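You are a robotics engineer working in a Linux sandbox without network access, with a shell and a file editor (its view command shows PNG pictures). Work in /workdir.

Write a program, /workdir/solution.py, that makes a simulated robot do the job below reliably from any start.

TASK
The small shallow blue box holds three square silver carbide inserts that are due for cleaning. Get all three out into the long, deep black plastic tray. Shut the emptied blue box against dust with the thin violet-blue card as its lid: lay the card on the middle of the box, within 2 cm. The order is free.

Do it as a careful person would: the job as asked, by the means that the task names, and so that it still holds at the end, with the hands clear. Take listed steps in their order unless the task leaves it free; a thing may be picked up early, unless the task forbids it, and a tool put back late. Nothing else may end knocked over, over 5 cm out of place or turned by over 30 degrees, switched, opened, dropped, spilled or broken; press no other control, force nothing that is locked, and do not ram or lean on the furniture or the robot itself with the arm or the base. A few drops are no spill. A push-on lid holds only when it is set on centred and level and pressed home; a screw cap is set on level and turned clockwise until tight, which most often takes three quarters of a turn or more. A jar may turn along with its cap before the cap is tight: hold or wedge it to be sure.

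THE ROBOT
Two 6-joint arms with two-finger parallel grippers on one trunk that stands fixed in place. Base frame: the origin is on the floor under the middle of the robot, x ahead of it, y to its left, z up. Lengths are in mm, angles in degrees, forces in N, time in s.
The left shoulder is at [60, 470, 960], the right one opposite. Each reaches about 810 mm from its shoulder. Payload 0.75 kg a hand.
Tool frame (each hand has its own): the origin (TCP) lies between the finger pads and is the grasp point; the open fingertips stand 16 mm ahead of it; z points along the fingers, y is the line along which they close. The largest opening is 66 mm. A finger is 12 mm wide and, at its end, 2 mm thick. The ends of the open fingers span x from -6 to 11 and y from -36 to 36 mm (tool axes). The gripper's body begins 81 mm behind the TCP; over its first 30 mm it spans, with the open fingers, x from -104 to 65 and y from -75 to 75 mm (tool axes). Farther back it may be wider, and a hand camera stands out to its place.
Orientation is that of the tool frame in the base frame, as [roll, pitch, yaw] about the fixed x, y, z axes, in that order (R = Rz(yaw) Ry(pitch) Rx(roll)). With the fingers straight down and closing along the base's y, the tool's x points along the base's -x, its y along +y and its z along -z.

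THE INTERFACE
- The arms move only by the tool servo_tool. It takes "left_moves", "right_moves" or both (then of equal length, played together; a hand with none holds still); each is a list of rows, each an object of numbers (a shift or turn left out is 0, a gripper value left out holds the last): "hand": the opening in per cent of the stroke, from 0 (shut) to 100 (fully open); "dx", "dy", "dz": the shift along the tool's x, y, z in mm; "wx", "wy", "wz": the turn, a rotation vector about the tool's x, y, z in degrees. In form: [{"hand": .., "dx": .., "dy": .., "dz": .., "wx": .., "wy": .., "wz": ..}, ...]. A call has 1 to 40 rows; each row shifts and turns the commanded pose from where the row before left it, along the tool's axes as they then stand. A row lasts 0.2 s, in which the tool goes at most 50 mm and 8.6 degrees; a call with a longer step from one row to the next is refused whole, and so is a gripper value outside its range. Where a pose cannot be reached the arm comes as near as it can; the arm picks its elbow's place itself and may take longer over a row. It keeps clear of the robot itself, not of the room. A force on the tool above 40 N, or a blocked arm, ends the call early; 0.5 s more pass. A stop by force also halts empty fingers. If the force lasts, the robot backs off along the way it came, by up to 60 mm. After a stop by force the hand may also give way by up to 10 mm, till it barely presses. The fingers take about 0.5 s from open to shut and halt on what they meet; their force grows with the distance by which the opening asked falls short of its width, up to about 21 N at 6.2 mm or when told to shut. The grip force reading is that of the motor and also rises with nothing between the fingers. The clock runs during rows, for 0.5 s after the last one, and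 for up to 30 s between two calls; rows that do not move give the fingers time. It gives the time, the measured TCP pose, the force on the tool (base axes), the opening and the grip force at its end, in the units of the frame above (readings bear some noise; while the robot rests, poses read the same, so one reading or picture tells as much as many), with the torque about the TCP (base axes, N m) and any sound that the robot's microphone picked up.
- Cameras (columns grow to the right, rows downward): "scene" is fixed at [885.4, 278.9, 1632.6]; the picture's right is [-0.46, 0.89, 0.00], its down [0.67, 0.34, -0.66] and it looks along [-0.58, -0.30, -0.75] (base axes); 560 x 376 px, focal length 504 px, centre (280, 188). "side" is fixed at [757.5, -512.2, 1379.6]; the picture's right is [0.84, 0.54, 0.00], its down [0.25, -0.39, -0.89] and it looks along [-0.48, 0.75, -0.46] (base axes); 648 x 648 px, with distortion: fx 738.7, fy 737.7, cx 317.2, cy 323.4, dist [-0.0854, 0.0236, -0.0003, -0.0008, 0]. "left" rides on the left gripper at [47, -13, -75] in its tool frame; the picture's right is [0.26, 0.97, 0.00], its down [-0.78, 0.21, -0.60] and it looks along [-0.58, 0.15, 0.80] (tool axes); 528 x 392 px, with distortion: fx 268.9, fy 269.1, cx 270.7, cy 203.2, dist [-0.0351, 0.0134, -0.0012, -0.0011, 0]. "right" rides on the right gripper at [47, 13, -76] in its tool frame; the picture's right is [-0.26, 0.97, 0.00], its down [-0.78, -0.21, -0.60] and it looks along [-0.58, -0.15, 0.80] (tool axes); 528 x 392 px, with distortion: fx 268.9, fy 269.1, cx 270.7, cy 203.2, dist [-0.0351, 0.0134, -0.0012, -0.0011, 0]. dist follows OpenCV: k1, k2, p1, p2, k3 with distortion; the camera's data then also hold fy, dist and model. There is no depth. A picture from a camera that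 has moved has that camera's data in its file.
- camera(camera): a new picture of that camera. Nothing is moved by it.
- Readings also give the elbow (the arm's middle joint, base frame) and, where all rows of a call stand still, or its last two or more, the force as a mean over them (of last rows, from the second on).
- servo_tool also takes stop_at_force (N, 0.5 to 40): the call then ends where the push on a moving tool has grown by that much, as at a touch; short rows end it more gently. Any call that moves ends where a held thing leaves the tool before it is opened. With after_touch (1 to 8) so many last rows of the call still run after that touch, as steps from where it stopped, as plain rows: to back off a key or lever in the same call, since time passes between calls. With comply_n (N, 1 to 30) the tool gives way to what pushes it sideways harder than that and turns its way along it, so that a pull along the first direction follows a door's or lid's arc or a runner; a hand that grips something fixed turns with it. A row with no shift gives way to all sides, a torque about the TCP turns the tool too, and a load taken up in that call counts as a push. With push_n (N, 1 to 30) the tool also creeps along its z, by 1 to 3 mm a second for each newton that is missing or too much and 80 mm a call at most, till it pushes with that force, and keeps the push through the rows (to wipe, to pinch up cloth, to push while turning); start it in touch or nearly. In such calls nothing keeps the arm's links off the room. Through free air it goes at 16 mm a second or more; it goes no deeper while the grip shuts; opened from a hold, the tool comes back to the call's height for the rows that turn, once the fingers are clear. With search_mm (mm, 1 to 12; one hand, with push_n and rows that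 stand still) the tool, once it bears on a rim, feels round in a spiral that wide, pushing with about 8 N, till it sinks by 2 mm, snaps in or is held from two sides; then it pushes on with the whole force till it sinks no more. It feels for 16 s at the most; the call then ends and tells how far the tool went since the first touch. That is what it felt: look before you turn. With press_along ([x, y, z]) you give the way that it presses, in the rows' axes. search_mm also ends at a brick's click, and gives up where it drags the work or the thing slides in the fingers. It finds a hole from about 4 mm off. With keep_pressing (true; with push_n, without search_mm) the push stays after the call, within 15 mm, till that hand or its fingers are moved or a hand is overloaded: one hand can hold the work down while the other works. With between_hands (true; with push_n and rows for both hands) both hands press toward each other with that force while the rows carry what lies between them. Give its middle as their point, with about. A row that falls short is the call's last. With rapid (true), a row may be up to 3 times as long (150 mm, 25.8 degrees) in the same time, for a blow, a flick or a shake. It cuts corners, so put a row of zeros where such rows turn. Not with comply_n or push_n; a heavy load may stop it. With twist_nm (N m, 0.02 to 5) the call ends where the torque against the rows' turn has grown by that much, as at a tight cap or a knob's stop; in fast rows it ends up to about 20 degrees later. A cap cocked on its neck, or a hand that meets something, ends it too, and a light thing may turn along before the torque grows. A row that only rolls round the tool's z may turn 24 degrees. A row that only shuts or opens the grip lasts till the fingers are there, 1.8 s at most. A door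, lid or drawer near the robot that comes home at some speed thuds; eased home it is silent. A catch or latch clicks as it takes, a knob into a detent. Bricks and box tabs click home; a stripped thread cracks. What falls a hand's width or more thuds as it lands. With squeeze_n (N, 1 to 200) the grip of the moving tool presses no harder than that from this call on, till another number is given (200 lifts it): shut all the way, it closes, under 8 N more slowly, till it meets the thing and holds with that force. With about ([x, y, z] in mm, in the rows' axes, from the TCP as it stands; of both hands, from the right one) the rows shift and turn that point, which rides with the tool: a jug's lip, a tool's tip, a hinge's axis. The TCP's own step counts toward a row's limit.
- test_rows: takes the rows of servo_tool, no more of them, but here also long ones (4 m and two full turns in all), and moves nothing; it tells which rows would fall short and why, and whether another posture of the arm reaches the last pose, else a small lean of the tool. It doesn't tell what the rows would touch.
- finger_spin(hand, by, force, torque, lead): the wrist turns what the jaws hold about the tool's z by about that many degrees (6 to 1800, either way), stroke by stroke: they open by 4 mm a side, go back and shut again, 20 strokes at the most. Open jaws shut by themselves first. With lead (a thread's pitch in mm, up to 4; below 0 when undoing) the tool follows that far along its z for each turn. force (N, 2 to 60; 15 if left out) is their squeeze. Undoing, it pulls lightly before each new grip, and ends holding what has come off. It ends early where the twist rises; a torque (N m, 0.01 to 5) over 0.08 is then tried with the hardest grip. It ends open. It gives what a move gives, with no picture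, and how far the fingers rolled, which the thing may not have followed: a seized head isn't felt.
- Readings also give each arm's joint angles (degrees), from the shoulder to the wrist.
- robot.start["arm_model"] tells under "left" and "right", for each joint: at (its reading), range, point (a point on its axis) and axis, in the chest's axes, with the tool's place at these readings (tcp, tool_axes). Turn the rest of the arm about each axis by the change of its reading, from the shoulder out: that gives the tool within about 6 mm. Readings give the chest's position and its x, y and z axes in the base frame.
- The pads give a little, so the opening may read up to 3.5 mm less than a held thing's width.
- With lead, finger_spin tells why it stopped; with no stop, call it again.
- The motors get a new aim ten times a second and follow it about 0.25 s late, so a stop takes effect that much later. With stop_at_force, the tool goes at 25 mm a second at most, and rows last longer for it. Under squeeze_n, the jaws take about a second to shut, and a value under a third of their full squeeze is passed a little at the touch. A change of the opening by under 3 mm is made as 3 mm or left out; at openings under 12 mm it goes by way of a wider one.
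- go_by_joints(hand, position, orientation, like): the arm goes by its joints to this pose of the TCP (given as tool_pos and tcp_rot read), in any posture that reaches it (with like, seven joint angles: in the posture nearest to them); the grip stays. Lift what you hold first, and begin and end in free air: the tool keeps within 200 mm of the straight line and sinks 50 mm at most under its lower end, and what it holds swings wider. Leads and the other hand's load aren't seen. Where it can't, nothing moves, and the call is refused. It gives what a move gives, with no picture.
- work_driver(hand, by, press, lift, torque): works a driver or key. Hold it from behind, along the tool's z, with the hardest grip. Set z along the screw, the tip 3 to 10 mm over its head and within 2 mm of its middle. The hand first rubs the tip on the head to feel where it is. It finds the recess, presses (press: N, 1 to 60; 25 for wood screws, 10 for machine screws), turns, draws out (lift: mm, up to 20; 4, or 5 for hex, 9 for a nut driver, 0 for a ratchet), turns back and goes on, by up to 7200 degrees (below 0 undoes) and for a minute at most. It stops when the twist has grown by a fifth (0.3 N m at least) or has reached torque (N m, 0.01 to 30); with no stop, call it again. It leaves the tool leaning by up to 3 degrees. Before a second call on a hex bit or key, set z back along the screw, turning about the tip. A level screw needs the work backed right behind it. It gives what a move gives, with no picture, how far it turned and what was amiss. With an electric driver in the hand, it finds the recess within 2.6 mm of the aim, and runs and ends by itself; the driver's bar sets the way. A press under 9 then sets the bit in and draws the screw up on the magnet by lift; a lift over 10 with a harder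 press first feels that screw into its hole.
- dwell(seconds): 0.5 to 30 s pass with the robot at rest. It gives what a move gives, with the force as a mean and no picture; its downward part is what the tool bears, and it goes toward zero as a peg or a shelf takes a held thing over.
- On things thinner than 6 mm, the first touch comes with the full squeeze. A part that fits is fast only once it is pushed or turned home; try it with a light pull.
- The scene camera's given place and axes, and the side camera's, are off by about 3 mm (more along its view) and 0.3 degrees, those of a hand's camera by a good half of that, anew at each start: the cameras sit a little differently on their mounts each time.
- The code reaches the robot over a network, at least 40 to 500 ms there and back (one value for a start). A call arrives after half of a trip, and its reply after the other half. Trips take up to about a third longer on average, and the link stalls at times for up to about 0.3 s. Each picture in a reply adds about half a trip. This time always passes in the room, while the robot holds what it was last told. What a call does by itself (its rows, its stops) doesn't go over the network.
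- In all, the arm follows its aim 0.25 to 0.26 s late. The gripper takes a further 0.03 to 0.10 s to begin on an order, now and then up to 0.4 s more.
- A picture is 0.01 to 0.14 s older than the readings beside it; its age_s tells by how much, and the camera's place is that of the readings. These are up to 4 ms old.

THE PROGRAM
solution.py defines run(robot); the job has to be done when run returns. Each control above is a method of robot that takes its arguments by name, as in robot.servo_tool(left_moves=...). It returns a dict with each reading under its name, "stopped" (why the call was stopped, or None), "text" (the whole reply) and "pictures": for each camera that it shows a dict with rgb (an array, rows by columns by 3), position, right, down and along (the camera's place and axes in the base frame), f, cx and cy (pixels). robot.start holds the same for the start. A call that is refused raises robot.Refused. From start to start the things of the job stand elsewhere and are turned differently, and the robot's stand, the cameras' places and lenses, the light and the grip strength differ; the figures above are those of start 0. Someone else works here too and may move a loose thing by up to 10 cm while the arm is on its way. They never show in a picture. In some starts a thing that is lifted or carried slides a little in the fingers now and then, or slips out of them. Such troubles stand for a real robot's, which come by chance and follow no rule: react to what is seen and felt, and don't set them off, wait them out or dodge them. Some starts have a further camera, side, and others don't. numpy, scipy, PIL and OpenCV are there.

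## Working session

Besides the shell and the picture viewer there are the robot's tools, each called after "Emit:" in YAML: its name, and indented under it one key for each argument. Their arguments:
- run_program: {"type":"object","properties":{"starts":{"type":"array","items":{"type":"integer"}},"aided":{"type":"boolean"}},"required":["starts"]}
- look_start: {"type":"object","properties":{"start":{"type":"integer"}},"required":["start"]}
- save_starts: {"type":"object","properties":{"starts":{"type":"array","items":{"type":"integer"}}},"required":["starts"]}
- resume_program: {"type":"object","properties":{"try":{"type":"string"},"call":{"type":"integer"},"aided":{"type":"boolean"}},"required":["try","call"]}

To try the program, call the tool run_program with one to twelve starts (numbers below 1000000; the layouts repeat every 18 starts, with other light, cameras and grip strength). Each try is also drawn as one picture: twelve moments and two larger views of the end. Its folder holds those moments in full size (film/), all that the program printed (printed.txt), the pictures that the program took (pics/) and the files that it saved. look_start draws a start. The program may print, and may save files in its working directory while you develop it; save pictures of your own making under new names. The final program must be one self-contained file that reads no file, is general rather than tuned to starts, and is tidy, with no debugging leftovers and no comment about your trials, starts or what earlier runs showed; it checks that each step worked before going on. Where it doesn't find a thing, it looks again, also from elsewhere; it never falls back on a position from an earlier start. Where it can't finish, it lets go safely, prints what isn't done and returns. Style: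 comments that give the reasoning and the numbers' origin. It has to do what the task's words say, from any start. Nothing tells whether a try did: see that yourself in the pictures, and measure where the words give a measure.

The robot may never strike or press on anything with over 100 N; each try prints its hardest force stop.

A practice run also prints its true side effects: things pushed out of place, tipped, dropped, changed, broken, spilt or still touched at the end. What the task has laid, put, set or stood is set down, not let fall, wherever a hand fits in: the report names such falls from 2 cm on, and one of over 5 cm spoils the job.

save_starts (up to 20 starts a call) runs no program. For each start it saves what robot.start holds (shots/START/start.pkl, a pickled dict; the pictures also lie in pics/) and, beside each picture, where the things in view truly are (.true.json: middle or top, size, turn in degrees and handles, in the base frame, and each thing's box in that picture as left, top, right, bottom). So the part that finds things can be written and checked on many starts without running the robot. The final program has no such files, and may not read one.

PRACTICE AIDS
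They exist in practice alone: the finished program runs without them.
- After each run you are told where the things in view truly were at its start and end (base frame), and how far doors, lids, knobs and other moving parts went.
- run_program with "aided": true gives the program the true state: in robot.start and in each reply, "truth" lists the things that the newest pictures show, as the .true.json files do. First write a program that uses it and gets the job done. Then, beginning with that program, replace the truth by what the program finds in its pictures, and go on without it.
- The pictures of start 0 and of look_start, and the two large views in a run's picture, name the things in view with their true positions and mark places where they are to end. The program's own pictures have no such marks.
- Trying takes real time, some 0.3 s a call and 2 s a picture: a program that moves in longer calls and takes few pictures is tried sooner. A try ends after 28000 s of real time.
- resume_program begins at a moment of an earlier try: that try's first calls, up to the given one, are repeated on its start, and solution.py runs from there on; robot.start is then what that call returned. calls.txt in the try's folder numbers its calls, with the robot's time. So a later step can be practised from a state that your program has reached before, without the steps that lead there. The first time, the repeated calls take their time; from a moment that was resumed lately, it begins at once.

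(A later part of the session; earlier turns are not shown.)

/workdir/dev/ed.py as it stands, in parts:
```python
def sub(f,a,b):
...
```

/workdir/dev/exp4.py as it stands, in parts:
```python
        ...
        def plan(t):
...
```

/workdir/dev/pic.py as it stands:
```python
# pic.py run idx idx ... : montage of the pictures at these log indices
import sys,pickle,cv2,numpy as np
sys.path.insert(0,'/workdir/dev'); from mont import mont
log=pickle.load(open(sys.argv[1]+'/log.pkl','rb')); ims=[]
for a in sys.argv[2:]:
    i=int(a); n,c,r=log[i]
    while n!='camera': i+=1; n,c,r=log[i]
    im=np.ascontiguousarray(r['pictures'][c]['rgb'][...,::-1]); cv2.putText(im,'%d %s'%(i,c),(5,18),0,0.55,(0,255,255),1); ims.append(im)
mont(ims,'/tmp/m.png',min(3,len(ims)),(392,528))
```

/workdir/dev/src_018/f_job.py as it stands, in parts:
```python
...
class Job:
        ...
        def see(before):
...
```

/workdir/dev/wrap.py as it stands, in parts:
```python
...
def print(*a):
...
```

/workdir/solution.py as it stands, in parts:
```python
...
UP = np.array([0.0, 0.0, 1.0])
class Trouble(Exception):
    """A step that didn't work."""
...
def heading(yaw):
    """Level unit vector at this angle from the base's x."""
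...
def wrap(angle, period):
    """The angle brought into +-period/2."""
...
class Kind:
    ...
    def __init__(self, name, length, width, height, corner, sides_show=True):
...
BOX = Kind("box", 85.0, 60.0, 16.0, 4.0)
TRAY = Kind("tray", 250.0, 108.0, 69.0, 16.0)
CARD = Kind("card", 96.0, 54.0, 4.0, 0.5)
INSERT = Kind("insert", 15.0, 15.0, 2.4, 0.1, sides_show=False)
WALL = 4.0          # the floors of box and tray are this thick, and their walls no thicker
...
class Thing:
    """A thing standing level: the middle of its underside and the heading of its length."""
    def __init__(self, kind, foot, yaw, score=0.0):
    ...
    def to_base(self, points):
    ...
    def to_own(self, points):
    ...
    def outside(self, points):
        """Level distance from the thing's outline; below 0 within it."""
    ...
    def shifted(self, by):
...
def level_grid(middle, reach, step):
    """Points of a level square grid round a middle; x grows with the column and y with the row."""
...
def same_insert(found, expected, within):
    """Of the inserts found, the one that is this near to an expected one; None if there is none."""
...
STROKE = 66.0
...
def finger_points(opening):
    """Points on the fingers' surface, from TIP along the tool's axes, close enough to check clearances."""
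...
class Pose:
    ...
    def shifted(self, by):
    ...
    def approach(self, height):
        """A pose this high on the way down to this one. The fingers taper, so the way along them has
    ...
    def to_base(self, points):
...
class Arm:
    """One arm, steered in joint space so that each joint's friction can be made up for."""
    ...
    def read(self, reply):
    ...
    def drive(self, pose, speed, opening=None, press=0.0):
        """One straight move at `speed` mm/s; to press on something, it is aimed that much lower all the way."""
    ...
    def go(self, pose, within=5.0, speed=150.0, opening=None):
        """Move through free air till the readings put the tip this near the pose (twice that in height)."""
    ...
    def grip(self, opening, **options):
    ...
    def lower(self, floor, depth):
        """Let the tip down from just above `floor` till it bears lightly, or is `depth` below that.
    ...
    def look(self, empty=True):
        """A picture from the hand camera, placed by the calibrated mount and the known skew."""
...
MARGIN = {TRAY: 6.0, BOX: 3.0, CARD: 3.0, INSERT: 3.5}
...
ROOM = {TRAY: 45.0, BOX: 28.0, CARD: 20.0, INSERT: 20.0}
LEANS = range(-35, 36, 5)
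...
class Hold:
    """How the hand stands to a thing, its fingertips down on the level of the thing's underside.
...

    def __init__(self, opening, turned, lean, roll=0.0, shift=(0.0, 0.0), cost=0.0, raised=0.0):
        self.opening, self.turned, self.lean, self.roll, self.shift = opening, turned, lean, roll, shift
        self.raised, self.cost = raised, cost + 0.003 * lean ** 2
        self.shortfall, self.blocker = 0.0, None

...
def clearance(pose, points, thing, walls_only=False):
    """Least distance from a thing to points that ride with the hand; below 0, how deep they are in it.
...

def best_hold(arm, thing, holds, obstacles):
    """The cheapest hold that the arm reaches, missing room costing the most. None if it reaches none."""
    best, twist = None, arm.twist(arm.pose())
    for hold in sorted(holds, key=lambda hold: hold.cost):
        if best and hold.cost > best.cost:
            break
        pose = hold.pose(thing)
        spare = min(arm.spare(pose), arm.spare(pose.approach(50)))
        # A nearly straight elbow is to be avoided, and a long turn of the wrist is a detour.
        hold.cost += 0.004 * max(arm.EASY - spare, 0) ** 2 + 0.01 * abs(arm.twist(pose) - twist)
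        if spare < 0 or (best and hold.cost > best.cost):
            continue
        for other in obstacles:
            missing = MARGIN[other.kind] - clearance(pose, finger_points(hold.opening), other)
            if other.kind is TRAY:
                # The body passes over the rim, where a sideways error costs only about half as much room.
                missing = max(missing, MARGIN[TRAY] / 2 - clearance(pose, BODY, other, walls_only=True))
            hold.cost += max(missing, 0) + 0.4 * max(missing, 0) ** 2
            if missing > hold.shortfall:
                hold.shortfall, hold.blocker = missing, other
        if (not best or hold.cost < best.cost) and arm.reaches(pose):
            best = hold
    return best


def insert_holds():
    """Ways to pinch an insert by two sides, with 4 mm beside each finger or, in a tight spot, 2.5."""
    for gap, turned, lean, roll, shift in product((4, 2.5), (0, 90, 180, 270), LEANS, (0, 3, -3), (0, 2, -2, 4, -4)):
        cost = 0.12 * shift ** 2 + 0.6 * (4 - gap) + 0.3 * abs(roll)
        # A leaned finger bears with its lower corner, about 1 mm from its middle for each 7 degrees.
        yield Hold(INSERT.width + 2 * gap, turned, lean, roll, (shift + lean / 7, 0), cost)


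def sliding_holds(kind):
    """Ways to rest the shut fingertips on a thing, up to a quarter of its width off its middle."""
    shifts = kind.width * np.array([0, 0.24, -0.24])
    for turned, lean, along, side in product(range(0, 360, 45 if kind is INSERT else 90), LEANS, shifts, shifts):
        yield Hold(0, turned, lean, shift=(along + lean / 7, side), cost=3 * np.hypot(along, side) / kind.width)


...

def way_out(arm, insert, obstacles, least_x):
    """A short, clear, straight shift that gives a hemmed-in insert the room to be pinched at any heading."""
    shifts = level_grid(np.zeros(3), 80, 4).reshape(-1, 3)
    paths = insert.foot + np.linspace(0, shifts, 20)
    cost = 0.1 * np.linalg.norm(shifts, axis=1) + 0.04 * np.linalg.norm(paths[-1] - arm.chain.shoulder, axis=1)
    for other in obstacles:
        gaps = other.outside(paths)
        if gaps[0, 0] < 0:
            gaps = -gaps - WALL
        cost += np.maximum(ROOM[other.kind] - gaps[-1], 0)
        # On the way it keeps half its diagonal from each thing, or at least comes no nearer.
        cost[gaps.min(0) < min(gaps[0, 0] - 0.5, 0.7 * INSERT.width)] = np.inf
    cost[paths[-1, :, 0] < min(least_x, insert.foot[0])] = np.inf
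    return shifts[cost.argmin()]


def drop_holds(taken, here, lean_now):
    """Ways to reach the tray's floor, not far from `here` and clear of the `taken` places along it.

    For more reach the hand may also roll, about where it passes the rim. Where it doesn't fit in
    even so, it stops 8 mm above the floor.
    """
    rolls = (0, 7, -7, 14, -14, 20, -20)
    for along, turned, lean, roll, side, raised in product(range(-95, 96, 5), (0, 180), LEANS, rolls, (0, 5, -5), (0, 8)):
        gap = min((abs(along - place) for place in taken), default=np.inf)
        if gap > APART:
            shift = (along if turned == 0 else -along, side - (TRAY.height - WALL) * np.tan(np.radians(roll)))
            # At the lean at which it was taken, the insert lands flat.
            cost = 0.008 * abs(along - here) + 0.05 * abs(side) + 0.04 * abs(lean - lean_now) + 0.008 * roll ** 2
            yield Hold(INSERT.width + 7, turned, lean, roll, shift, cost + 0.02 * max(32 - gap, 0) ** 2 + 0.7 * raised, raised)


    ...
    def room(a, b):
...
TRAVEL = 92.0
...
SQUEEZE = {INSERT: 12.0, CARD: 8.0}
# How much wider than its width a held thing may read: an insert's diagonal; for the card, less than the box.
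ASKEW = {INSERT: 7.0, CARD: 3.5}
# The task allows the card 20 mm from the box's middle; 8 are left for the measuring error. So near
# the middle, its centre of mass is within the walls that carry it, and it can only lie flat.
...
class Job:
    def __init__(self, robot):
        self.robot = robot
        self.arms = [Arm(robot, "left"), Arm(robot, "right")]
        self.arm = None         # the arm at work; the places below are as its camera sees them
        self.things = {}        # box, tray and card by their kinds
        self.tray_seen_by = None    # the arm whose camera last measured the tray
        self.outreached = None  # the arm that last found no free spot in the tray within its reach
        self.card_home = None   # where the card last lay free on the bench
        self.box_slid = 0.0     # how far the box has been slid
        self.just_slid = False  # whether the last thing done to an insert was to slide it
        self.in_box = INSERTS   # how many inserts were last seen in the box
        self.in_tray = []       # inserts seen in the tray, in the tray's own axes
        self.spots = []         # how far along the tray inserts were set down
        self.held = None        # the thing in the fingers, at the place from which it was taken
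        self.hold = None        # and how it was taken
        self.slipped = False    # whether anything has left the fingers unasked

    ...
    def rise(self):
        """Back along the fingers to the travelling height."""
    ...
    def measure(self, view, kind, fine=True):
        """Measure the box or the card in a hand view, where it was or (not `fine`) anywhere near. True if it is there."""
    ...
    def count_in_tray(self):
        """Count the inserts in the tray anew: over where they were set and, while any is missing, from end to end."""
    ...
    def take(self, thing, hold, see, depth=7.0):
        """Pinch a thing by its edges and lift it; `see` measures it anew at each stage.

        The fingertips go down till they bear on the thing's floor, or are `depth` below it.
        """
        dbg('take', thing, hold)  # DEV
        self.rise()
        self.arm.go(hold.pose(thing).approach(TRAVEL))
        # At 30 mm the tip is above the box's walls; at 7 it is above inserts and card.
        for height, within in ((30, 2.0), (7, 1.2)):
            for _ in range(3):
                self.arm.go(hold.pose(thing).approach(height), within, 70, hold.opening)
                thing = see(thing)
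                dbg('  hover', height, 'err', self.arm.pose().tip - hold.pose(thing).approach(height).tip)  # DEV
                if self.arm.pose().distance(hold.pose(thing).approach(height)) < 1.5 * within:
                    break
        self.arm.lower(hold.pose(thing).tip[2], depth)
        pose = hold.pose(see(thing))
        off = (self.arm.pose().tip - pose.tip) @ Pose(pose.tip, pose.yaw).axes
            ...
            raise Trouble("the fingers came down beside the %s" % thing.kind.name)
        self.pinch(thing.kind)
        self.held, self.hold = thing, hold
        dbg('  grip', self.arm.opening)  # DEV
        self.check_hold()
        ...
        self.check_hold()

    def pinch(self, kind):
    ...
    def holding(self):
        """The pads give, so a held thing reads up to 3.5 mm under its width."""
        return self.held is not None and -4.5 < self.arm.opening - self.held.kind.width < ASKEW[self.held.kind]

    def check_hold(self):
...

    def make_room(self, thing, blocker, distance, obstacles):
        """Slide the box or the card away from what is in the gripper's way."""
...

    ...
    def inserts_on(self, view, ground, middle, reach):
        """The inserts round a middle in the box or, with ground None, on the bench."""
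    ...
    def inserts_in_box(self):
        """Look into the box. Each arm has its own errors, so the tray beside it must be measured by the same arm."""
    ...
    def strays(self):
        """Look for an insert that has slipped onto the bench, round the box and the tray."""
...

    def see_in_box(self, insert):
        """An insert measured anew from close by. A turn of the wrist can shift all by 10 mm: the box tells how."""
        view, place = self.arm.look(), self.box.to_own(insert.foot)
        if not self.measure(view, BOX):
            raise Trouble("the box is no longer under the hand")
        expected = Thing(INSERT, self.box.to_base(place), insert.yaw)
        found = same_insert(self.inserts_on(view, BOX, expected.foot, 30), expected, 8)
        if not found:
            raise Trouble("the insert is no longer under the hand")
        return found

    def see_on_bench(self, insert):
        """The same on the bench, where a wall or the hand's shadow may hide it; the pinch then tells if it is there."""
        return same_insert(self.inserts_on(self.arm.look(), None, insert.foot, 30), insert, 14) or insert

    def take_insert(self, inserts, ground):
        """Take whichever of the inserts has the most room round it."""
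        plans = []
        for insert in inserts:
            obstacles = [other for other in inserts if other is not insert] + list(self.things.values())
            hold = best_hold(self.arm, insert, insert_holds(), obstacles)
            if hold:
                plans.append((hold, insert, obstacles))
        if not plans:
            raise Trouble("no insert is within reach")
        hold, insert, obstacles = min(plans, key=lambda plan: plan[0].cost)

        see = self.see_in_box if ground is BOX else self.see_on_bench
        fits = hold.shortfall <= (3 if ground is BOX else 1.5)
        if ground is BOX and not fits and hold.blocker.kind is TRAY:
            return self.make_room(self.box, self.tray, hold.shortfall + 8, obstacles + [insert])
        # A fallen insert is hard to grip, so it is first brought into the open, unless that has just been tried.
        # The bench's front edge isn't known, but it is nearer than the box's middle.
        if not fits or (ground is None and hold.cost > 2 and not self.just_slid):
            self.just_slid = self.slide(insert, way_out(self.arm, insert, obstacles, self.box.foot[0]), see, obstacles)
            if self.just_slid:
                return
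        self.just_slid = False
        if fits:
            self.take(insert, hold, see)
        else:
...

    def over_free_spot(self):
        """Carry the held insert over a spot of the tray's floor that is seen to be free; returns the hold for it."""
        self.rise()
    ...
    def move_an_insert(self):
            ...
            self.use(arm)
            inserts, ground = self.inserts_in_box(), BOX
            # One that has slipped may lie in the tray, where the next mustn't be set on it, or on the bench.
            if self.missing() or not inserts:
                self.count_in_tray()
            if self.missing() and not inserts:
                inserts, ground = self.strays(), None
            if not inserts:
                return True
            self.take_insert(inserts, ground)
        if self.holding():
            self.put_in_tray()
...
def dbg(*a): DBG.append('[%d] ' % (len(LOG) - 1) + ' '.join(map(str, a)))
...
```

```bash
cd /workdir && cat > dev/calls.py <<'E'
# calls.py run side from to [from to ...]
import pickle,sys,numpy as np
log=pickle.load(open(sys.argv[1]+'/log.pkl','rb')); s=sys.argv[2]
v=list(map(int,sys.argv[3:]))
for a,b in zip(v[::2],v[1::2]):
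    for i in range(a,b):
        n,c,r=log[i]
        if n=='servo':
            rows,k=c; opts={k:v for k,v in k.items() if 'moves' not in k}
            print(i,len(rows),rows[0].get('hand') and round(rows[0]['hand']),opts,'pos',np.round(r[s+'_tool_pos'],1),'op',r[s+'_opening'],'gf',r[s+'_grip_force'],'F',r[s+'_ft_force'],r['stopped'] and r['stopped'][:60])
        else: print(i,n)
    print()
E
python3 dev/calls.py runs/025_start23 left 21 27 51 57 75 81 97 102 121 128 147 153 184 190
```

```text
21 3 None {} pos [440.2  33.6 901.7] op 22.7 gf 0.1 F [-0.2, 1.0, 10.3] None
22 3 None {} pos [440.   33.4 901.7] op 22.7 gf 0.1 F [7.6, -5.5, 14.4] None
23 camera
24 4 0.0 {'squeeze_n': 12.0} pos [439.8  32.9 901.8] op 14.0 gf 11.0 F [4.2, -4.8, 13.3] None
25 6 None {} pos [440.5  36.5 925.5] op 14.0 gf 11.2 F [-1.6, 0.0, -8.2] None
26 7 None {} pos [440.7  48.9 973.2] op 0.0 gf 18.0 F [4.0, -2.4, 1.7] stopped in row 4 (left hand): the held thing left the tool; 

51 3 None {} pos [446.3  47.9 901.6] op 20.8 gf 0.0 F [-6.3, 5.0, 10.0] None
52 3 None {} pos [447.3  46.8 901.9] op 20.8 gf 0.2 F [-17.0, 15.5, 7.0] None
53 camera
54 4 0.0 {'squeeze_n': 200} pos [447.8  46.5 901.9] op 1.9 gf 23.3 F [-10.0, 8.8, 8.7] None
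55 4 0.0 {'squeeze_n': 6.0} pos [447.7  46.6 901.5] op 2.2 gf 8.5 F [-12.5, 11.4, 8.4] None
56 4 33 {} pos [447.7  46.4 902.5] op 22.1 gf 0.2 F [0.2, 0.1, -0.4] None

75 3 None {} pos [446.7  46.8 901.6] op 24.3 gf 0.1 F [-15.1, 15.9, 7.0] None
76 3 None {} pos [446.8  46.6 901.6] op 24.3 gf 0.0 F [-6.3, 7.7, 10.5] None
77 camera
78 4 0.0 {'squeeze_n': 200} pos [447.2  45.7 901.6] op 1.9 gf 23.2 F [-14.9, 13.6, 7.6] None
79 4 0.0 {'squeeze_n': 6.0} pos [447.7  45.2 901.5] op 2.2 gf 7.3 F [9.1, -7.6, 16.6] None
80 4 33 {} pos [447.9  44.7 902.3] op 22.1 gf 0.1 F [-0.8, 1.9, -1.4] None

97 3 None {} pos [449.9  47.3 901.8] op 23.8 gf 0.1 F [-11.4, 11.2, 6.9] None
98 3 None {} pos [450.   47.  901.6] op 23.8 gf 0.1 F [6.7, -5.5, 15.9] None
99 camera
100 4 0.0 {'squeeze_n': 200} pos [450.4  46.6 901.7] op 1.9 gf 22.8 F [-12.1, 13.8, 8.0] None
101 4 0.0 {'squeeze_n': 6.0} pos [450.3  46.5 901.7] op 2.2 gf 7.6 F [-12.6, 13.5, 7.6] None

121 3 None {} pos [450.    1.1 902. ] op 23.8 gf 0.0 F [-4.9, 5.8, 9.2] None
122 3 None {} pos [4.507e+02 4.000e-01 9.019e+02] op 23.8 gf 0.1 F [7.0, -5.6, 13.0] None
123 camera
124 4 0.0 {'squeeze_n': 200} pos [4.508e+02 2.000e-01 9.019e+02] op 13.8 gf 23.3 F [-8.9, 8.7, 6.8] None
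125 4 0.0 {'squeeze_n': 6.0} pos [4.508e+02 1.000e-01 9.019e+02] op 14.0 gf 7.9 F [3.6, -1.8, 11.8] None
126 6 None {} pos [452.3   7.9 922.1] op 14.3 gf 7.4 F [-1.4, -1.1, -8.9] None
127 7 None {} pos [454.8  37.3 987.7] op 0.0 gf 0.0 F [-3.0, 3.4, -1.6] stopped in row 6 (left hand): the held thing left the tool; 

147 3 None {} pos [447.9  16.9 901.9] op 24.0 gf 0.0 F [10.2, -8.3, 13.9] None
148 3 None {} pos [448.   16.7 901.8] op 24.0 gf 0.1 F [3.9, -3.6, 12.4] None
149 camera
150 4 0.0 {'squeeze_n': 200} pos [448.   16.6 902. ] op 13.8 gf 23.0 F [3.2, -2.0, 12.0] None
151 4 0.0 {'squeeze_n': 6.0} pos [448.   16.4 902. ] op 14.3 gf 7.6 F [4.6, -3.5, 13.2] None
152 6 None {} pos [448.8  21.5 922.5] op 14.3 gf 7.5 F [-0.7, -0.3, -9.2] None

184 3 None {} pos [465.   37.4 902.7] op 20.5 gf 0.1 F [-12.7, 16.4, 5.8] None
185 3 None {} pos [465.5  37.4 902.6] op 20.5 gf 0.1 F [-8.8, 9.6, 10.2] None
186 camera
187 4 0.0 {'squeeze_n': 200} pos [465.6  36.9 902.7] op 13.8 gf 23.1 F [-4.9, 6.3, 10.8] None
188 4 0.0 {'squeeze_n': 6.0} pos [465.9  36.8 902.8] op 14.0 gf 7.2 F [3.6, -4.7, 14.2] None
189 6 None {} pos [458.8  35.1 923.2] op 14.3 gf 7.5 F [-0.5, 1.3, -9.5] None
```

```bash
cd /workdir && python3 dev/pic.py runs/025_start23 135 168 208 213 224 240 258 261 268
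```

```text
(no output)
```

View /tmp/m.png

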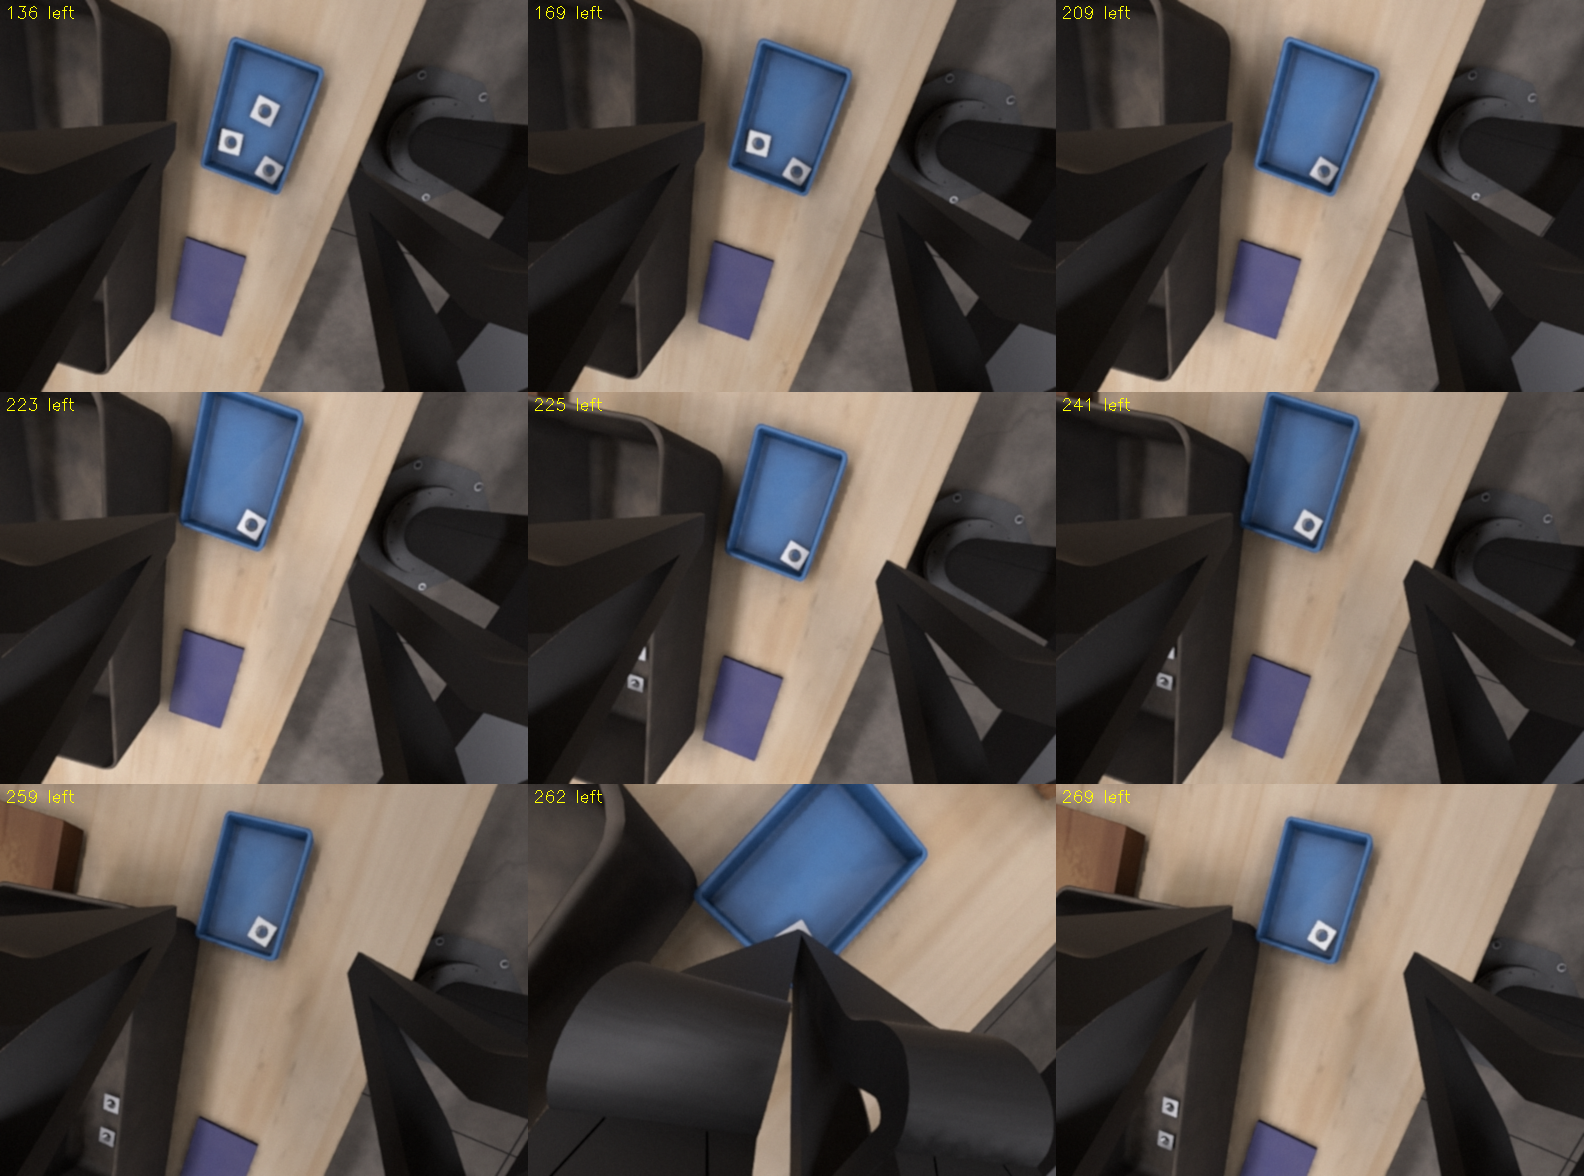

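```bash
cd /workdir && sed -n 262,278p src/f_job.py && cat dev/ed.py dev/mkres.sh dev/resume.py dev/inject.py build.sh; cat runs/025_start23/calls.txt | sed -n 200,212p; python3 - <<'E'
import pickle,cv2,numpy as np
log=pickle.load(open('runs/025_start23/log.pkl','rb'))
im=log[209][2]['pictures']['left']['rgb'][20:220,170:350,::-1]
im2=log[186][2]['pictures']['left']['rgb'][0:300,130:400,::-1]
cv2.imwrite('/tmp/m.png',np.hstack([cv2.resize(im,None,fx=4.5,fy=4.5,interpolation=cv2.INTER_CUBIC),cv2.resize(im2,None,fx=3,fy=3,interpolation=cv2.INTER_CUBIC)]))
E
```

```text
    def let_go(self):
        """Open by 3.5 mm beside each finger, and rise."""
        self.arm.grip(max(self.arm.opening, self.held.kind.width) + 7)
        self.held = None
        self.arm.go(self.arm.pose().approach(20), 5, 40)
        self.rise()

    def set_down(self, floor):
        """Lower the held thing till it bears, within 8 mm of the expected height, and let go."""
        if not self.arm.lower(floor, 8):
            raise Trouble("found nothing to set the %s on" % self.held.kind.name)
        self.arm.ease()
        self.check_hold()
        self.let_go()

    def slide(self, thing, by, see, obstacles):
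def sub(f,a,b):
    s=open(f).read(); assert s.count(a)==1,(f,a,s.count(a)); open(f,'w').write(s.replace(a,b))
H,V,C,A,P,J=['/workdir/src/'+n+'.py' for n in 'a_head b_vision c_finger d_arm e_plan f_job'.split()]
#!/bin/bash
# mkres.sh run [extra files]: build a resume program for that run
cd /workdir; python3 - "$1" <<'P'
import pickle,sys
s=pickle.load(open(sys.argv[1]+'/log.pkl','rb'))[0][2]
open('dev/model.py','w').write('\nMODEL = %r\nCAMS = %r\n'%(s['arm_model'],list(s['pictures'])))
P
shift; ./build.sh dev/model.py dev/resume.py "$@"


# ---- practice only: carry on from a moment of an earlier try
class Resumed:
    def __init__(self, robot):
        self._r = robot; self.Refused = robot.Refused
        self.start = dict(robot.servo_tool(left_moves=[{'dx': 0.0}])); self.start.setdefault('arm_model', MODEL)
        self.start['pictures'] = dict.fromkeys(CAMS)
    def __getattr__(self, name): return getattr(self._r, name)

def run(robot):
    J = Job(Resumed(robot))
    for a in J.arms: a.rebase()
    J.arm = min(J.arms, key=lambda a: a.tcp[2]); J.rise(); J.park(); J.arm = None
    J.slipped = True
    if NO_CARD: J.shut_box = lambda: True
    print('undone', J.do())
NO_CARD = True


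# ---- practice only: let held inserts fall at random points of the way
class Inject:
    def __init__(self, robot):
        self._r = robot; self.start = robot.start; self.Refused = robot.Refused
        self.rng = np.random.default_rng(int(abs(robot.start['left_tool_pos'][0]) * 10 + robot.start['pictures']['scene']['rgb'].mean() * 1000) + SEED)
        self.left = None; self.count = 0
    def __getattr__(self, name):
        return getattr(self._r, name)
    def servo_tool(self, **k):
        key = 'left_moves' if 'left_moves' in k else 'right_moves'; rows = k[key]
        if self.left is not None and 'hand' in rows[0]: self.left = None
        if self.left is not None:
            for i, row in enumerate(rows):
                self.left -= np.linalg.norm([row.get(a, 0) for a in ('dx', 'dy', 'dz')])
                if self.left < 0:
                    rows = [dict(r) for r in rows] + [{'dx': 0.0} for _ in range(max(0, i + 6 - len(rows)))]
                    rows[i]['hand'] = 45.0; rows[i + 3]['hand'] = 0.0
                    k[key] = rows; self.left = None; self.count += 1; dbg('INJECT')
                    break
        r = self._r.servo_tool(**k)
        if k.get('squeeze_n') == SQUEEZE[INSERT] and self.count < 2 and self.rng.random() < 0.8:
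            self.left = self.rng.uniform(110, 190)
        return r
SEED = 0
_job = run
def run(robot):
    _job(Inject(robot))
#!/bin/bash
# ./build.sh dev | final | <extra files>
cd /workdir; S="src/a_head.py src/b_vision.py src/c_finger.py src/d_arm.py src/e_plan.py src/f_job.py"
if [ "$1" = final ]; then cat $S | grep -v '# DEV$' > solution.py
elif [ "$1" = dev ]; then cat $S dev/wrap.py > solution.py
else cat $S "$@" dev/wrap.py > solution.py; fi
python3 -m py_compile solution.py; date
200 268.9 s servo_tool
201 270.2 s servo_tool
202 272.2 s servo_tool
203 273.8 s servo_tool
204 275.8 s servo_tool
205 282.2 s servo_tool
206 282.4 s camera
207 285.7 s servo_tool
208 287.0 s servo_tool
209 287.1 s camera
210 292.3 s servo_tool
211 294.3 s servo_tool
212 294.3 s camera
```

View /tmp/m.png

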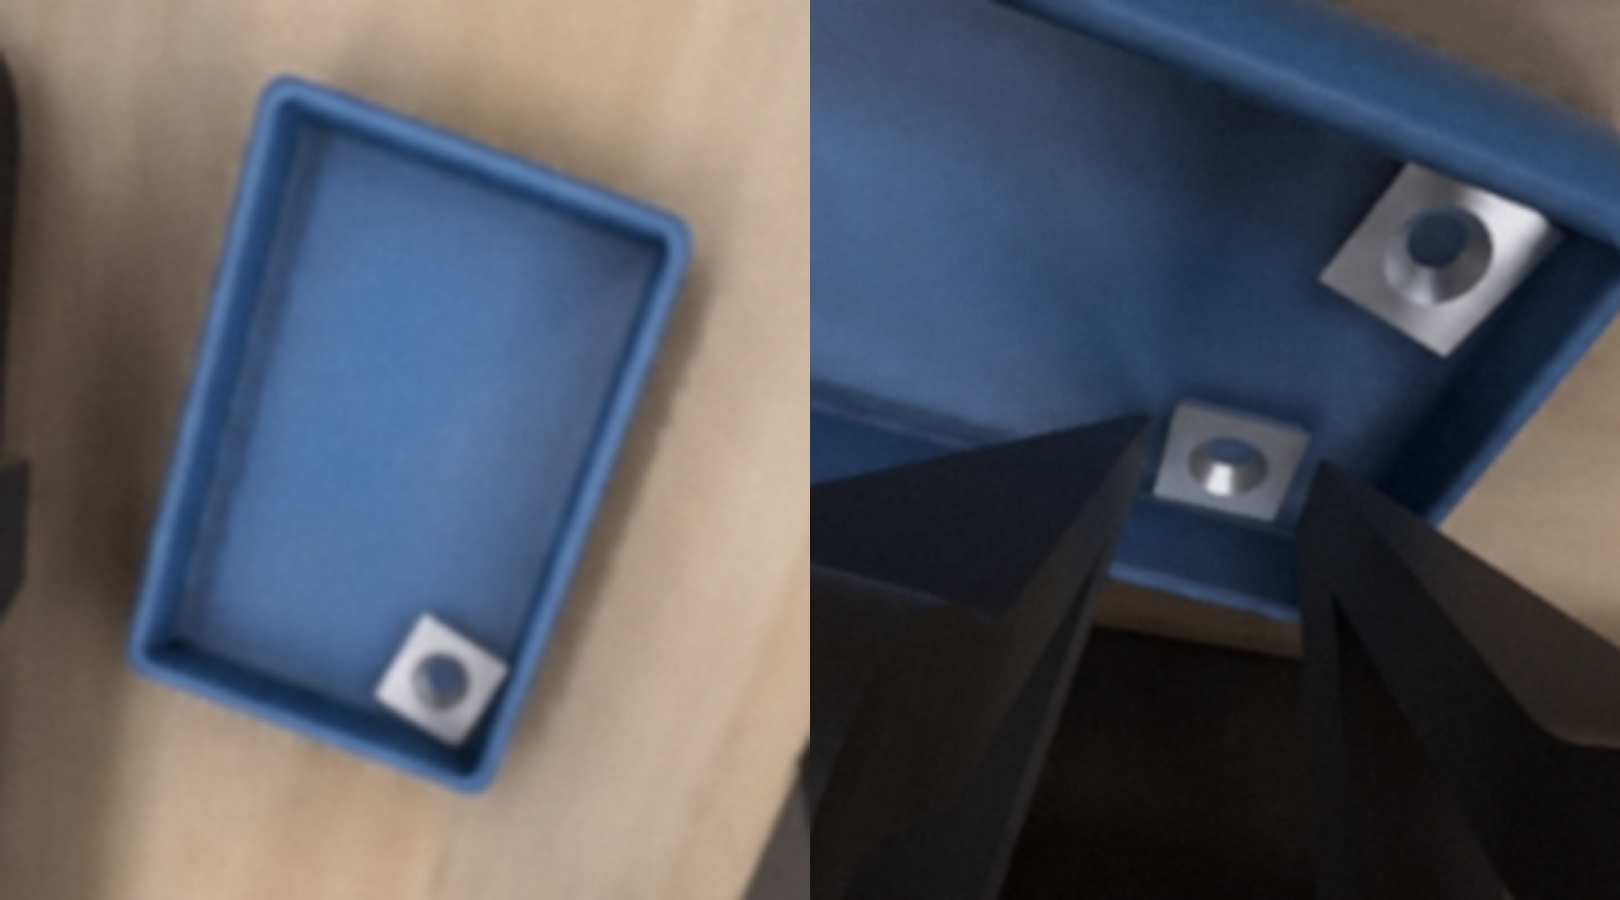

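```bash
cd /workdir && cp -r src dev/src_025 && python3 - <<'E'
import sys; sys.path.insert(0,'dev')
from ed import *
# planning
sub(P,'''    def __init__(self, opening, turned, lean, roll=0.0, shift=(0.0, 0.0), cost=0.0, raised=0.0):
        self.opening, self.turned, self.lean, self.roll, self.shift = opening, turned, lean, roll, shift
        self.raised, self.cost = raised, cost + 0.003 * lean ** 2
''','''    def __init__(self, opening, turned, lean, roll=0.0, shift=(0.0, 0.0), cost=0.0, raised=0.0, stroke=0.0):
        self.opening, self.turned, self.lean, self.roll, self.shift = opening, turned, lean, roll, shift
        self.raised, self.stroke, self.cost = raised, stroke, cost + 0.003 * lean ** 2
''')
sub(P,'''def best_hold(arm, thing, holds, obstacles):''','''def price(missing):
    """The cost of missing room: a millimetre is a small risk, several are a sure touch."""
    return max(missing, 0) + 0.4 * max(missing, 0) ** 2


def best_hold(arm, thing, holds, obstacles):''')
sub(P,"hold.cost += max(missing, 0) + 0.4 * max(missing, 0) ** 2","hold.cost += price(missing)")
sub(P,'''def insert_holds():
    """Ways to pinch an insert by two sides, with 4 mm beside each finger or, in a tight spot, 2.5."""
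    for gap, turned, lean, roll, shift in product((4, 2.5), (0, 90, 180, 270), LEANS, (0, 3, -3), (0, 2, -2, 4, -4)):
        cost = 0.12 * shift ** 2 + 0.6 * (4 - gap) + 0.3 * abs(roll)
''','''def insert_holds(insert, tried):
    """Ways to pinch an insert by two sides, with 4 mm beside each finger or, in a tight spot, 2.5.

    Where one of the `tried` poses has left it lying, its other two sides are to be preferred.
    """
    failed = [pose.yaw - insert.yaw for pose in tried if np.linalg.norm((pose.tip - insert.foot)[:2]) < 10]
    for gap, turned, lean, roll, shift in product((4, 2.5), (0, 90, 180, 270), LEANS, (0, 3, -3), (0, 2, -2, 4, -4)):
        cost = 0.12 * shift ** 2 + 0.6 * (4 - gap) + 0.3 * abs(roll)
        cost += 2 * sum(abs(wrap(yaw - turned, 180)) < 45 for yaw in failed)
''')
sub(P,'''    """Ways to rest the shut fingertips on a thing, up to a quarter of its width off its middle."""
    shifts = kind.width * np.array([0, 0.24, -0.24])
    for turned, lean, along, side in product(range(0, 360, 45 if kind is INSERT else 90), LEANS, shifts, shifts):
        yield Hold(0, turned, lean, shift=(along + lean / 7, side), cost=3 * np.hypot(along, side) / kind.width)
''','''    """Ways to rest the shut fingertips on a thing's top, or the box's floor, up to a quarter of its width off its middle."""
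    shifts, top = kind.width * np.array([0, 0.24, -0.24]), WALL if kind is BOX else kind.height
    for turned, lean, along, side in product(range(0, 360, 45 if kind is INSERT else 90), LEANS, shifts, shifts):
        yield Hold(0, turned, lean, shift=(along + lean / 7, side), cost=3 * np.hypot(along, side) / kind.width, raised=top)
''')
s=open(P).read()
a=s.index('def way_out('); b=s.index('def drop_holds(')
s=s[:a]+'''def crowding(insert, shifts, obstacles):
    """The room that an insert lacks, after each of these straight shifts, to be pinched at any heading."""
    paths, lacking = insert.foot + np.linspace(0, shifts, 20), np.zeros(len(shifts))
    for other in obstacles:
        gaps = other.outside(paths)
        if other.kind is BOX and gaps[0, 0] < 0:
            gaps = -gaps - WALL
        lacking += np.maximum(ROOM[other.kind] - gaps[-1], 0)
        # On the way it keeps half its diagonal from each thing, or at least comes no nearer.
        lacking[gaps.min(0) < min(gaps[0, 0] - 0.5, 0.7 * INSERT.width)] = np.inf
    return lacking


def way_out(arm, insert, obstacles, least_x):
    """A short shift, not away from the arm, that brings a hemmed-in insert on the bench into the open."""
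    shifts = level_grid(np.zeros(3), 80, 4).reshape(-1, 3)
    ends = insert.foot + shifts
    cost = 0.1 * np.linalg.norm(shifts, axis=1) + 0.04 * np.linalg.norm(ends - arm.chain.shoulder, axis=1)
    cost[ends[:, 0] < min(least_x, insert.foot[0])] = np.inf
    return shifts[(cost + crowding(insert, shifts, obstacles)).argmin()]


def drawing_holds(insert, box, obstacles):
    """Ways to draw an insert across the box by shutting the fingers; they are turned from the box's length.

    A fingertip that rests on the insert would take the light box along. So the other finger backs
    the long wall toward which it goes, from outside and at first 5 mm off.
    """
    insert, place, lengths = Thing(INSERT, insert.foot, box.yaw), box.to_own(insert.foot), np.arange(8, 33, 4)
    for side, slant in product((1, -1), range(-30, 31, 10)):
        way = heading(90 * side + slant)
        lacking = crowding(insert, np.outer(lengths, heading(box.yaw + 90 * side + slant)), obstacles) + 0.1 * lengths
        # Aslant, the backing finger meets the wall with its edge, which at the rim is 8 mm from its middle.
        span = (side * BOX.width / 2 - place[1]) / way[1] + 8 * abs(way[0] / way[1]) + 5
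        if np.isinf(lacking.min()) or abs(place[0] + span * way[0]) > BOX.length / 2 - 5:
            continue
        # The resting finger's inner face is up to 4 mm ahead of the insert's middle, for room at the wall behind.
        for sign, lean, ahead in product((1, -1), LEANS, (1, 4)):
            turned, opening = 90 * (side + sign) + slant, span - ahead
            resting = Hold(0, turned, lean, shift=(lean / 7, sign * ahead), raised=INSERT.height)
            missing = MARGIN[BOX] - clearance(resting.pose(insert), finger_points(0), box)
            if opening < STROKE and missing < MARGIN[BOX]:
                yield Hold(opening, turned, lean, shift=(lean / 7, sign * (ahead + opening / 2)), raised=INSERT.height,
                           cost=lacking.min() + price(missing) + 0.2 * ahead + 0.1 * abs(slant),
                           stroke=5 + lengths[lacking.argmin()])


'''+s[b:]
open(P,'w').write(s)

# job
sub(J,'''# How much wider than its width a held thing may read: an insert's diagonal; for the card, less than the box.
ASKEW = {INSERT: 7.0, CARD: 3.5}
''','''# Openings that tell of a hold. The pads give, so a thing reads up to 3.5 mm under its width. An insert
# may be held askew, up to its diagonal, or may have tipped up and be held by its faces. The box is
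# only 6 mm wider than the card and mustn't be taken for it.
HELD_AT = {INSERT: ((10.5, 22.0), (1.0, 3.5)), CARD: ((49.5, 57.5),)}
''')
sub(J,'''        """The pads give, so a held thing reads up to 3.5 mm under its width."""
        return self.held is not None and -4.5 < self.arm.opening - self.held.kind.width < ASKEW[self.held.kind]
''','''        return self.held is not None and any(low < self.arm.opening < high for low, high in HELD_AT[self.held.kind])
''')
sub(J,'''        self.slipped = False    # whether''','''        self.tried = []         # the poses at which inserts were pinched
        self.slipped = False    # whether''')
s=open(J).read()
a=s.index('    def slide(self'); b=s.index('    def make_room(')
s=s[:a]+'''    def rest_on(self, thing, hold, see):
        """Bring the fingertips down on a thing till they bear lightly."""
        self.rise()
        self.arm.go(hold.pose(thing).approach(TRAVEL), opening=hold.opening)
        self.arm.go(hold.pose(thing).approach(28), 3, 70)
        pose = hold.pose(see(thing))
        self.arm.go(pose.approach(7), 1.5, 70)
        self.arm.lower(pose.tip[2], 6)

    def slide(self, thing, by, see, obstacles):
        """Shift a thing with the fingertips resting on it, to make room. False if they have no room even for that."""
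        hold = best_hold(self.arm, thing, sliding_holds(thing.kind), obstacles)
        dbg('slide', thing, by, hold)  # DEV
        if hold is None or hold.shortfall > 3 or np.linalg.norm(by) < 3:
            return False
        self.rest_on(thing, hold, see)
        # A leaning card sinks as it slides. Aiming 5 mm too deep keeps a few newtons on the tips.
        sink = max(thing.foot[2] - self.bench, 0) / 2 * (thing.kind is CARD)
        self.arm.drive(self.arm.pose().shifted(by - sink * UP), 20, press=5.0)
        self.arm.go(self.arm.pose().approach(25), 5, 40)
        return True

'''+s[b:]
a=s.index('    def see_in_box('); b=s.index('    def over_free_spot(')
s=s[:a]+'''    def see_in_box(self, insert):
        """An insert measured anew from close by. A turn of the wrist can shift all by 10 mm: the box tells how."""
        view, place = self.arm.look(), self.box.to_own(insert.foot)
        if not self.measure(view, BOX):
            raise Trouble("the box is no longer under the hand")
        expected = Thing(INSERT, self.box.to_base(place), insert.yaw)
        # Where a finger or a wall hides it, the pinch will tell if it is there.
        return same_insert(self.inserts_on(view, BOX, expected.foot, 30), expected, 8) or expected

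    def see_on_bench(self, insert):
        """The same on the bench."""
        return same_insert(self.inserts_on(self.arm.look(), None, insert.foot, 30), insert, 14) or insert

    def plan_insert(self, inserts):
        """Of these inserts the one with the most room round it: its hold, itself and what may be in the way."""
        plans = []
        for insert in inserts:
            obstacles = [other for other in inserts if other is not insert] + list(self.things.values())
            hold = best_hold(self.arm, insert, insert_holds(insert, self.tried), obstacles)
            if hold:
                plans.append((hold, insert, obstacles))
        if not plans:
            raise Trouble("no insert is within reach")
        return min(plans, key=lambda plan: plan[0].cost)

    def draw(self, insert, obstacles):
        """Draw an insert that is hemmed in toward the middle of the box."""
        like_box = lambda thing: Thing(INSERT, thing.foot, self.box.yaw)
        hold = best_hold(self.arm, like_box(insert), drawing_holds(insert, self.box, obstacles), [self.tray, self.card])
        dbg('draw', insert, self.box.to_own(insert.foot), hold, hold and hold.stroke)  # DEV
        if hold is None:
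            raise Trouble("no room for the fingers at the insert")
        if hold.shortfall > 3:
            return self.make_room(self.box, hold.blocker, hold.shortfall + 5, obstacles + [insert])
        self.rest_on(like_box(insert), hold, lambda thing: like_box(self.see_in_box(thing)))
        self.arm.grip(hold.opening - hold.stroke, squeeze_n=200)
        self.arm.grip(self.arm.opening + 4)
        self.arm.go(self.arm.pose().approach(25), 5, 40)

    def take_from_box(self, inserts):
        hold, insert, obstacles = self.plan_insert(inserts)
        if hold.shortfall <= 3:
            self.take(insert, hold, self.see_in_box)
        elif hold.blocker.kind is TRAY:
            self.make_room(self.box, self.tray, hold.shortfall + 8, obstacles + [insert])
        else:
            self.draw(insert, obstacles)

    def take_from_bench(self, inserts):
        hold, insert, obstacles = self.plan_insert(inserts)
        fits = hold.shortfall <= 1.5
        # A fallen insert is hard to grip, so it is first brought into the open, unless that has just been tried.
        if not fits or (hold.cost > 2 and not self.just_slid):
            # The bench's front edge isn't known, but it is nearer than the box's middle.
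            shift = way_out(self.arm, insert, obstacles, self.box.foot[0])
            self.just_slid = self.slide(insert, shift, self.see_on_bench, obstacles)
            if self.just_slid:
                return
        self.just_slid = False
        if fits:
            self.take(insert, hold, self.see_on_bench)
        else:
            self.make_room(self.box, insert, 15, obstacles + [insert])

'''+s[b:]
open(J,'w').write(s)
sub(J,'''            inserts, ground = self.inserts_in_box(), BOX
            # One that has slipped may lie in the tray, where the next mustn't be set on it, or on the bench.
            if self.missing() or not inserts:
                self.count_in_tray()
            if self.missing() and not inserts:
                inserts, ground = self.strays(), None
            if not inserts:
                return True
            self.take_insert(inserts, ground)
''','''            inserts = self.inserts_in_box()
            # One that has slipped may lie in the tray, where the next mustn't be set on it, or on the bench.
            if self.missing() or not inserts:
                self.count_in_tray()
            if inserts:
                self.take_from_box(inserts)
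            elif self.missing() and (strays := self.strays()):
                self.take_from_bench(strays)
            else:
                return True
''')
sub(J,'''        self.pinch(thing.kind)
        self.held''','''        self.tried.append(pose)
        self.pinch(thing.kind)
        self.held''')
sub(J,"# the poses at which inserts were pinched","# the poses at which anything was pinched")
E
./build.sh dev && cat > /tmp/t1.py <<'E'
import sys,pickle,time
sys.path.insert(0,'/workdir')
import solution as S, numpy as np
from solution import *
log=pickle.load(open('runs/025_start23/log.pkl','rb'))
class R: start=log[0][2]
arm=Arm(R,'left')
box=Thing(BOX,[447,20,880],-91); tray=Thing(TRAY,[560,110,880],-86); card=Thing(CARD,[457,182,880],-88)
for own,yaw in (((-31,-18),15),((-31,18),0),((31,18),0),((31,-18),0),((-29,0),45),((0,17),45),((0,-17),45),((-32,19.5),0),((-32,-19.5),0)):
    ins=Thing(INSERT,box.to_base([*own,4]),box.yaw+yaw); obs=[box,tray,card]
    t=time.time(); h=best_hold(arm,ins,insert_holds(ins,[]),obs); t1=time.time()-t; t=time.time()
    d=best_hold(arm,Thing(INSERT,ins.foot,box.yaw),drawing_holds(ins,box,obs),[tray,card])
    print(own,yaw,h,'%.1fs'%t1); print('     ',d,d and d.stroke,'%.1fs'%(time.time()-t))
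    if d:
        p=d.pose(Thing(INSERT,ins.foot,box.yaw)); y=p.axes[:,1]
        print('      fingers',box.to_own(p.tip+y*d.opening/2),box.to_own(p.tip-y*d.opening/2))
E
python3 /tmp/t1.py
```

```text
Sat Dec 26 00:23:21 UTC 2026
[-1] (-31, -18) 15 hold(op 20 turn 180 lean -10 roll 3 shift [-5.4  0. ] up 0 cost 34.8 short 7.5 box) 0.4s
[-1]       hold(op 52 turn 180 lean -10 roll 0 shift [-1.4 27. ] up 2.4 cost 50.9 short 6.6 tray) 13 0.0s
[-1]       fingers [-29.6  35.    7.3] [-29.6 -17.    7.3]
[-1] (-31, 18) 0 hold(op 20 turn 180 lean -15 roll -3 shift [-2.1  0. ] up 0 cost 36.0 short 7.9 box) 0.4s
[-1]       hold(op 61.0444 turn -150 lean -10 roll 0 shift [ -1.4 -34.5] up 2.4 cost 17.9 short 0.0 None) 29 0.0s
[-1]       fingers [-27.8  15.3   7.3] [  2.8 -37.6   7.3]
[-1] (31, 18) 0 hold(op 20 turn 180 lean -20 roll -3 shift [-2.9  0. ] up 0 cost 40.4 short 8.0 box) 0.3s
[-1]       hold(op 54.9923 turn -20 lean 20 roll 0 shift [ 2.9 31.5] up 2.4 cost 25.2 short 0.0 None) 33 0.0s
[-1]       fingers [ 13.5 -38.4   8.1] [32.3 13.3  8.1]
[-1] (31, -18) 0 hold(op 20 turn 180 lean -20 roll 3 shift [-2.9  0. ] up 0 cost 39.2 short 8.0 box) 0.3s
[-1]       hold(op 61.0444 turn 210 lean -30 roll 0 shift [-4.3 34.5] up 2.4 cost 21.9 short 0.2 tray) 29 0.0s
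[-1]       fingers [ 2.2 40.5  8.9] [ 32.7 -12.4   8.9]
[-1] (-29, 0) 45 hold(op 20 turn 180 lean -25 roll -3 shift [-7.6  0. ] up 0 cost 19.0 short 4.6 box) 0.3s
[-1]       hold(op 40.2598 turn -150 lean -10 roll 0 shift [ -1.4 -24.1] up 2.4 cost 19.8 short 0.0 None) 17 0.1s
[-1]       fingers [-25.8  -2.7   7.3] [ -5.6 -37.6   7.3]
[-1] (0, 17) 45 hold(op 20 turn 180 lean -15 roll -3 shift [1.9 0. ] up 0 cost 21.1 short 5.2 box) 0.3s
[-1]       hold(op 51 turn 0 lean 15 roll 0 shift [ 2.1 26.5] up 2.4 cost 6.7 short 0.0 None) 21 0.1s
[-1]       fingers [  2.1 -35.    7.7] [ 2.1 16.   7.7]
[-1] (0, -17) 45 hold(op 20 turn 180 lean -30 roll 3 shift [-8.3  0. ] up 0 cost 20.8 short 4.8 box) 0.3s
[-1]       hold(op 50.1357 turn 10 lean 20 roll 0 shift [  2.9 -29.1] up 2.4 cost 13.2 short 2.3 tray) 21 0.1s
[-1]       fingers [  2.1 -12.6   8.1] [-6.6 36.8  8.1]
[-1] (-32, 19.5) 0 hold(op 20 turn 270 lean -20 roll 0 shift [-2.9  0. ] up 0 cost 47.3 short 9.4 box) 0.4s
[-1]       hold(op 62.7765 turn -150 lean -15 roll 0 shift [ -2.1 -35.4] up 2.4 cost 18.5 short 0.0 None) 33 0.0s
[-1]       fingers [-28.1  17.1   7.7] [  3.2 -37.3   7.7]
[-1] (-32, -19.5) 0 hold(op 20 turn 270 lean -10 roll 0 shift [-1.4  0. ] up 0 cost 46.4 short 9.5 box) 0.4s
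[-1]       hold(op 53.5 turn 180 lean -10 roll 0 shift [-1.4 27.8] up 2.4 cost 54.8 short 6.7 tray) 13 0.0s
[-1]       fingers [-30.6  35.    7.3] [-30.6 -18.5   7.3]
```

```bash
cd /workdir && dev/mkres.sh runs/025_start23
```

```text
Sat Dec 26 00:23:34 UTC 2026
```

Emit:
resume_program:
  try: "025_start23"
  call: 206

```text
start 23: the program ran to its end; ended at 432 s after 100 calls; force stops 0; side effects: none; picture: runs/026_start23/film.png
truly, at the start (base frame, mm): carbide insert middle [440.0, 6.0, 885.0], turned -90.0 degrees; green wet grinder trough middle [562.0, 111.0, 914.0], turned -176.0 degrees; carbide insert middle [445.0, 45.0, 885.0], turned -90.0 degrees; carbide insert middle [440.0, 30.0, 885.0], turned -90.0 degrees; diamond hone card middle [457.0, 178.0, 882.0], turned -90.0 degrees; insert tray middle [440.0, 30.0, 888.0], turned -90.0 degrees; beech blank middle [474.0, -230.0, 900.0], turned -85.0 degrees; wax tin lid middle [604.0, -250.0, 916.0], turned -90.0 degrees; wax tin middle [604.0, -250.0, 899.0], turned -90.0 degrees; polishing block middle [684.0, 140.0, 896.0], turned -5.0 degrees
truly, at the end (base frame, mm): carbide insert middle [523.0, 136.0, 885.0], turned 31.0 degrees; green wet grinder trough middle [557.0, 109.0, 914.0], turned -175.0 degrees; carbide insert middle [557.0, 189.0, 885.0], turned -176.0 degrees; carbide insert middle [559.0, 155.0, 885.0], turned -174.0 degrees; diamond hone card middle [457.0, 178.0, 882.0], turned -90.0 degrees; insert tray middle [429.0, 16.0, 888.0], turned -91.0 degrees; beech blank middle [474.0, -230.0, 900.0], turned -85.0 degrees; wax tin lid middle [604.0, -250.0, 916.0], turned -90.0 degrees; wax tin middle [604.0, -250.0, 899.0], turned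 -90.0 degrees
[61] Trying again: the insert isn't in the fingers
[89] Trying again: a move didn't finish: stopped in row 9 (left hand): the held thing left the tool; the commanded 
[100] undone []
```

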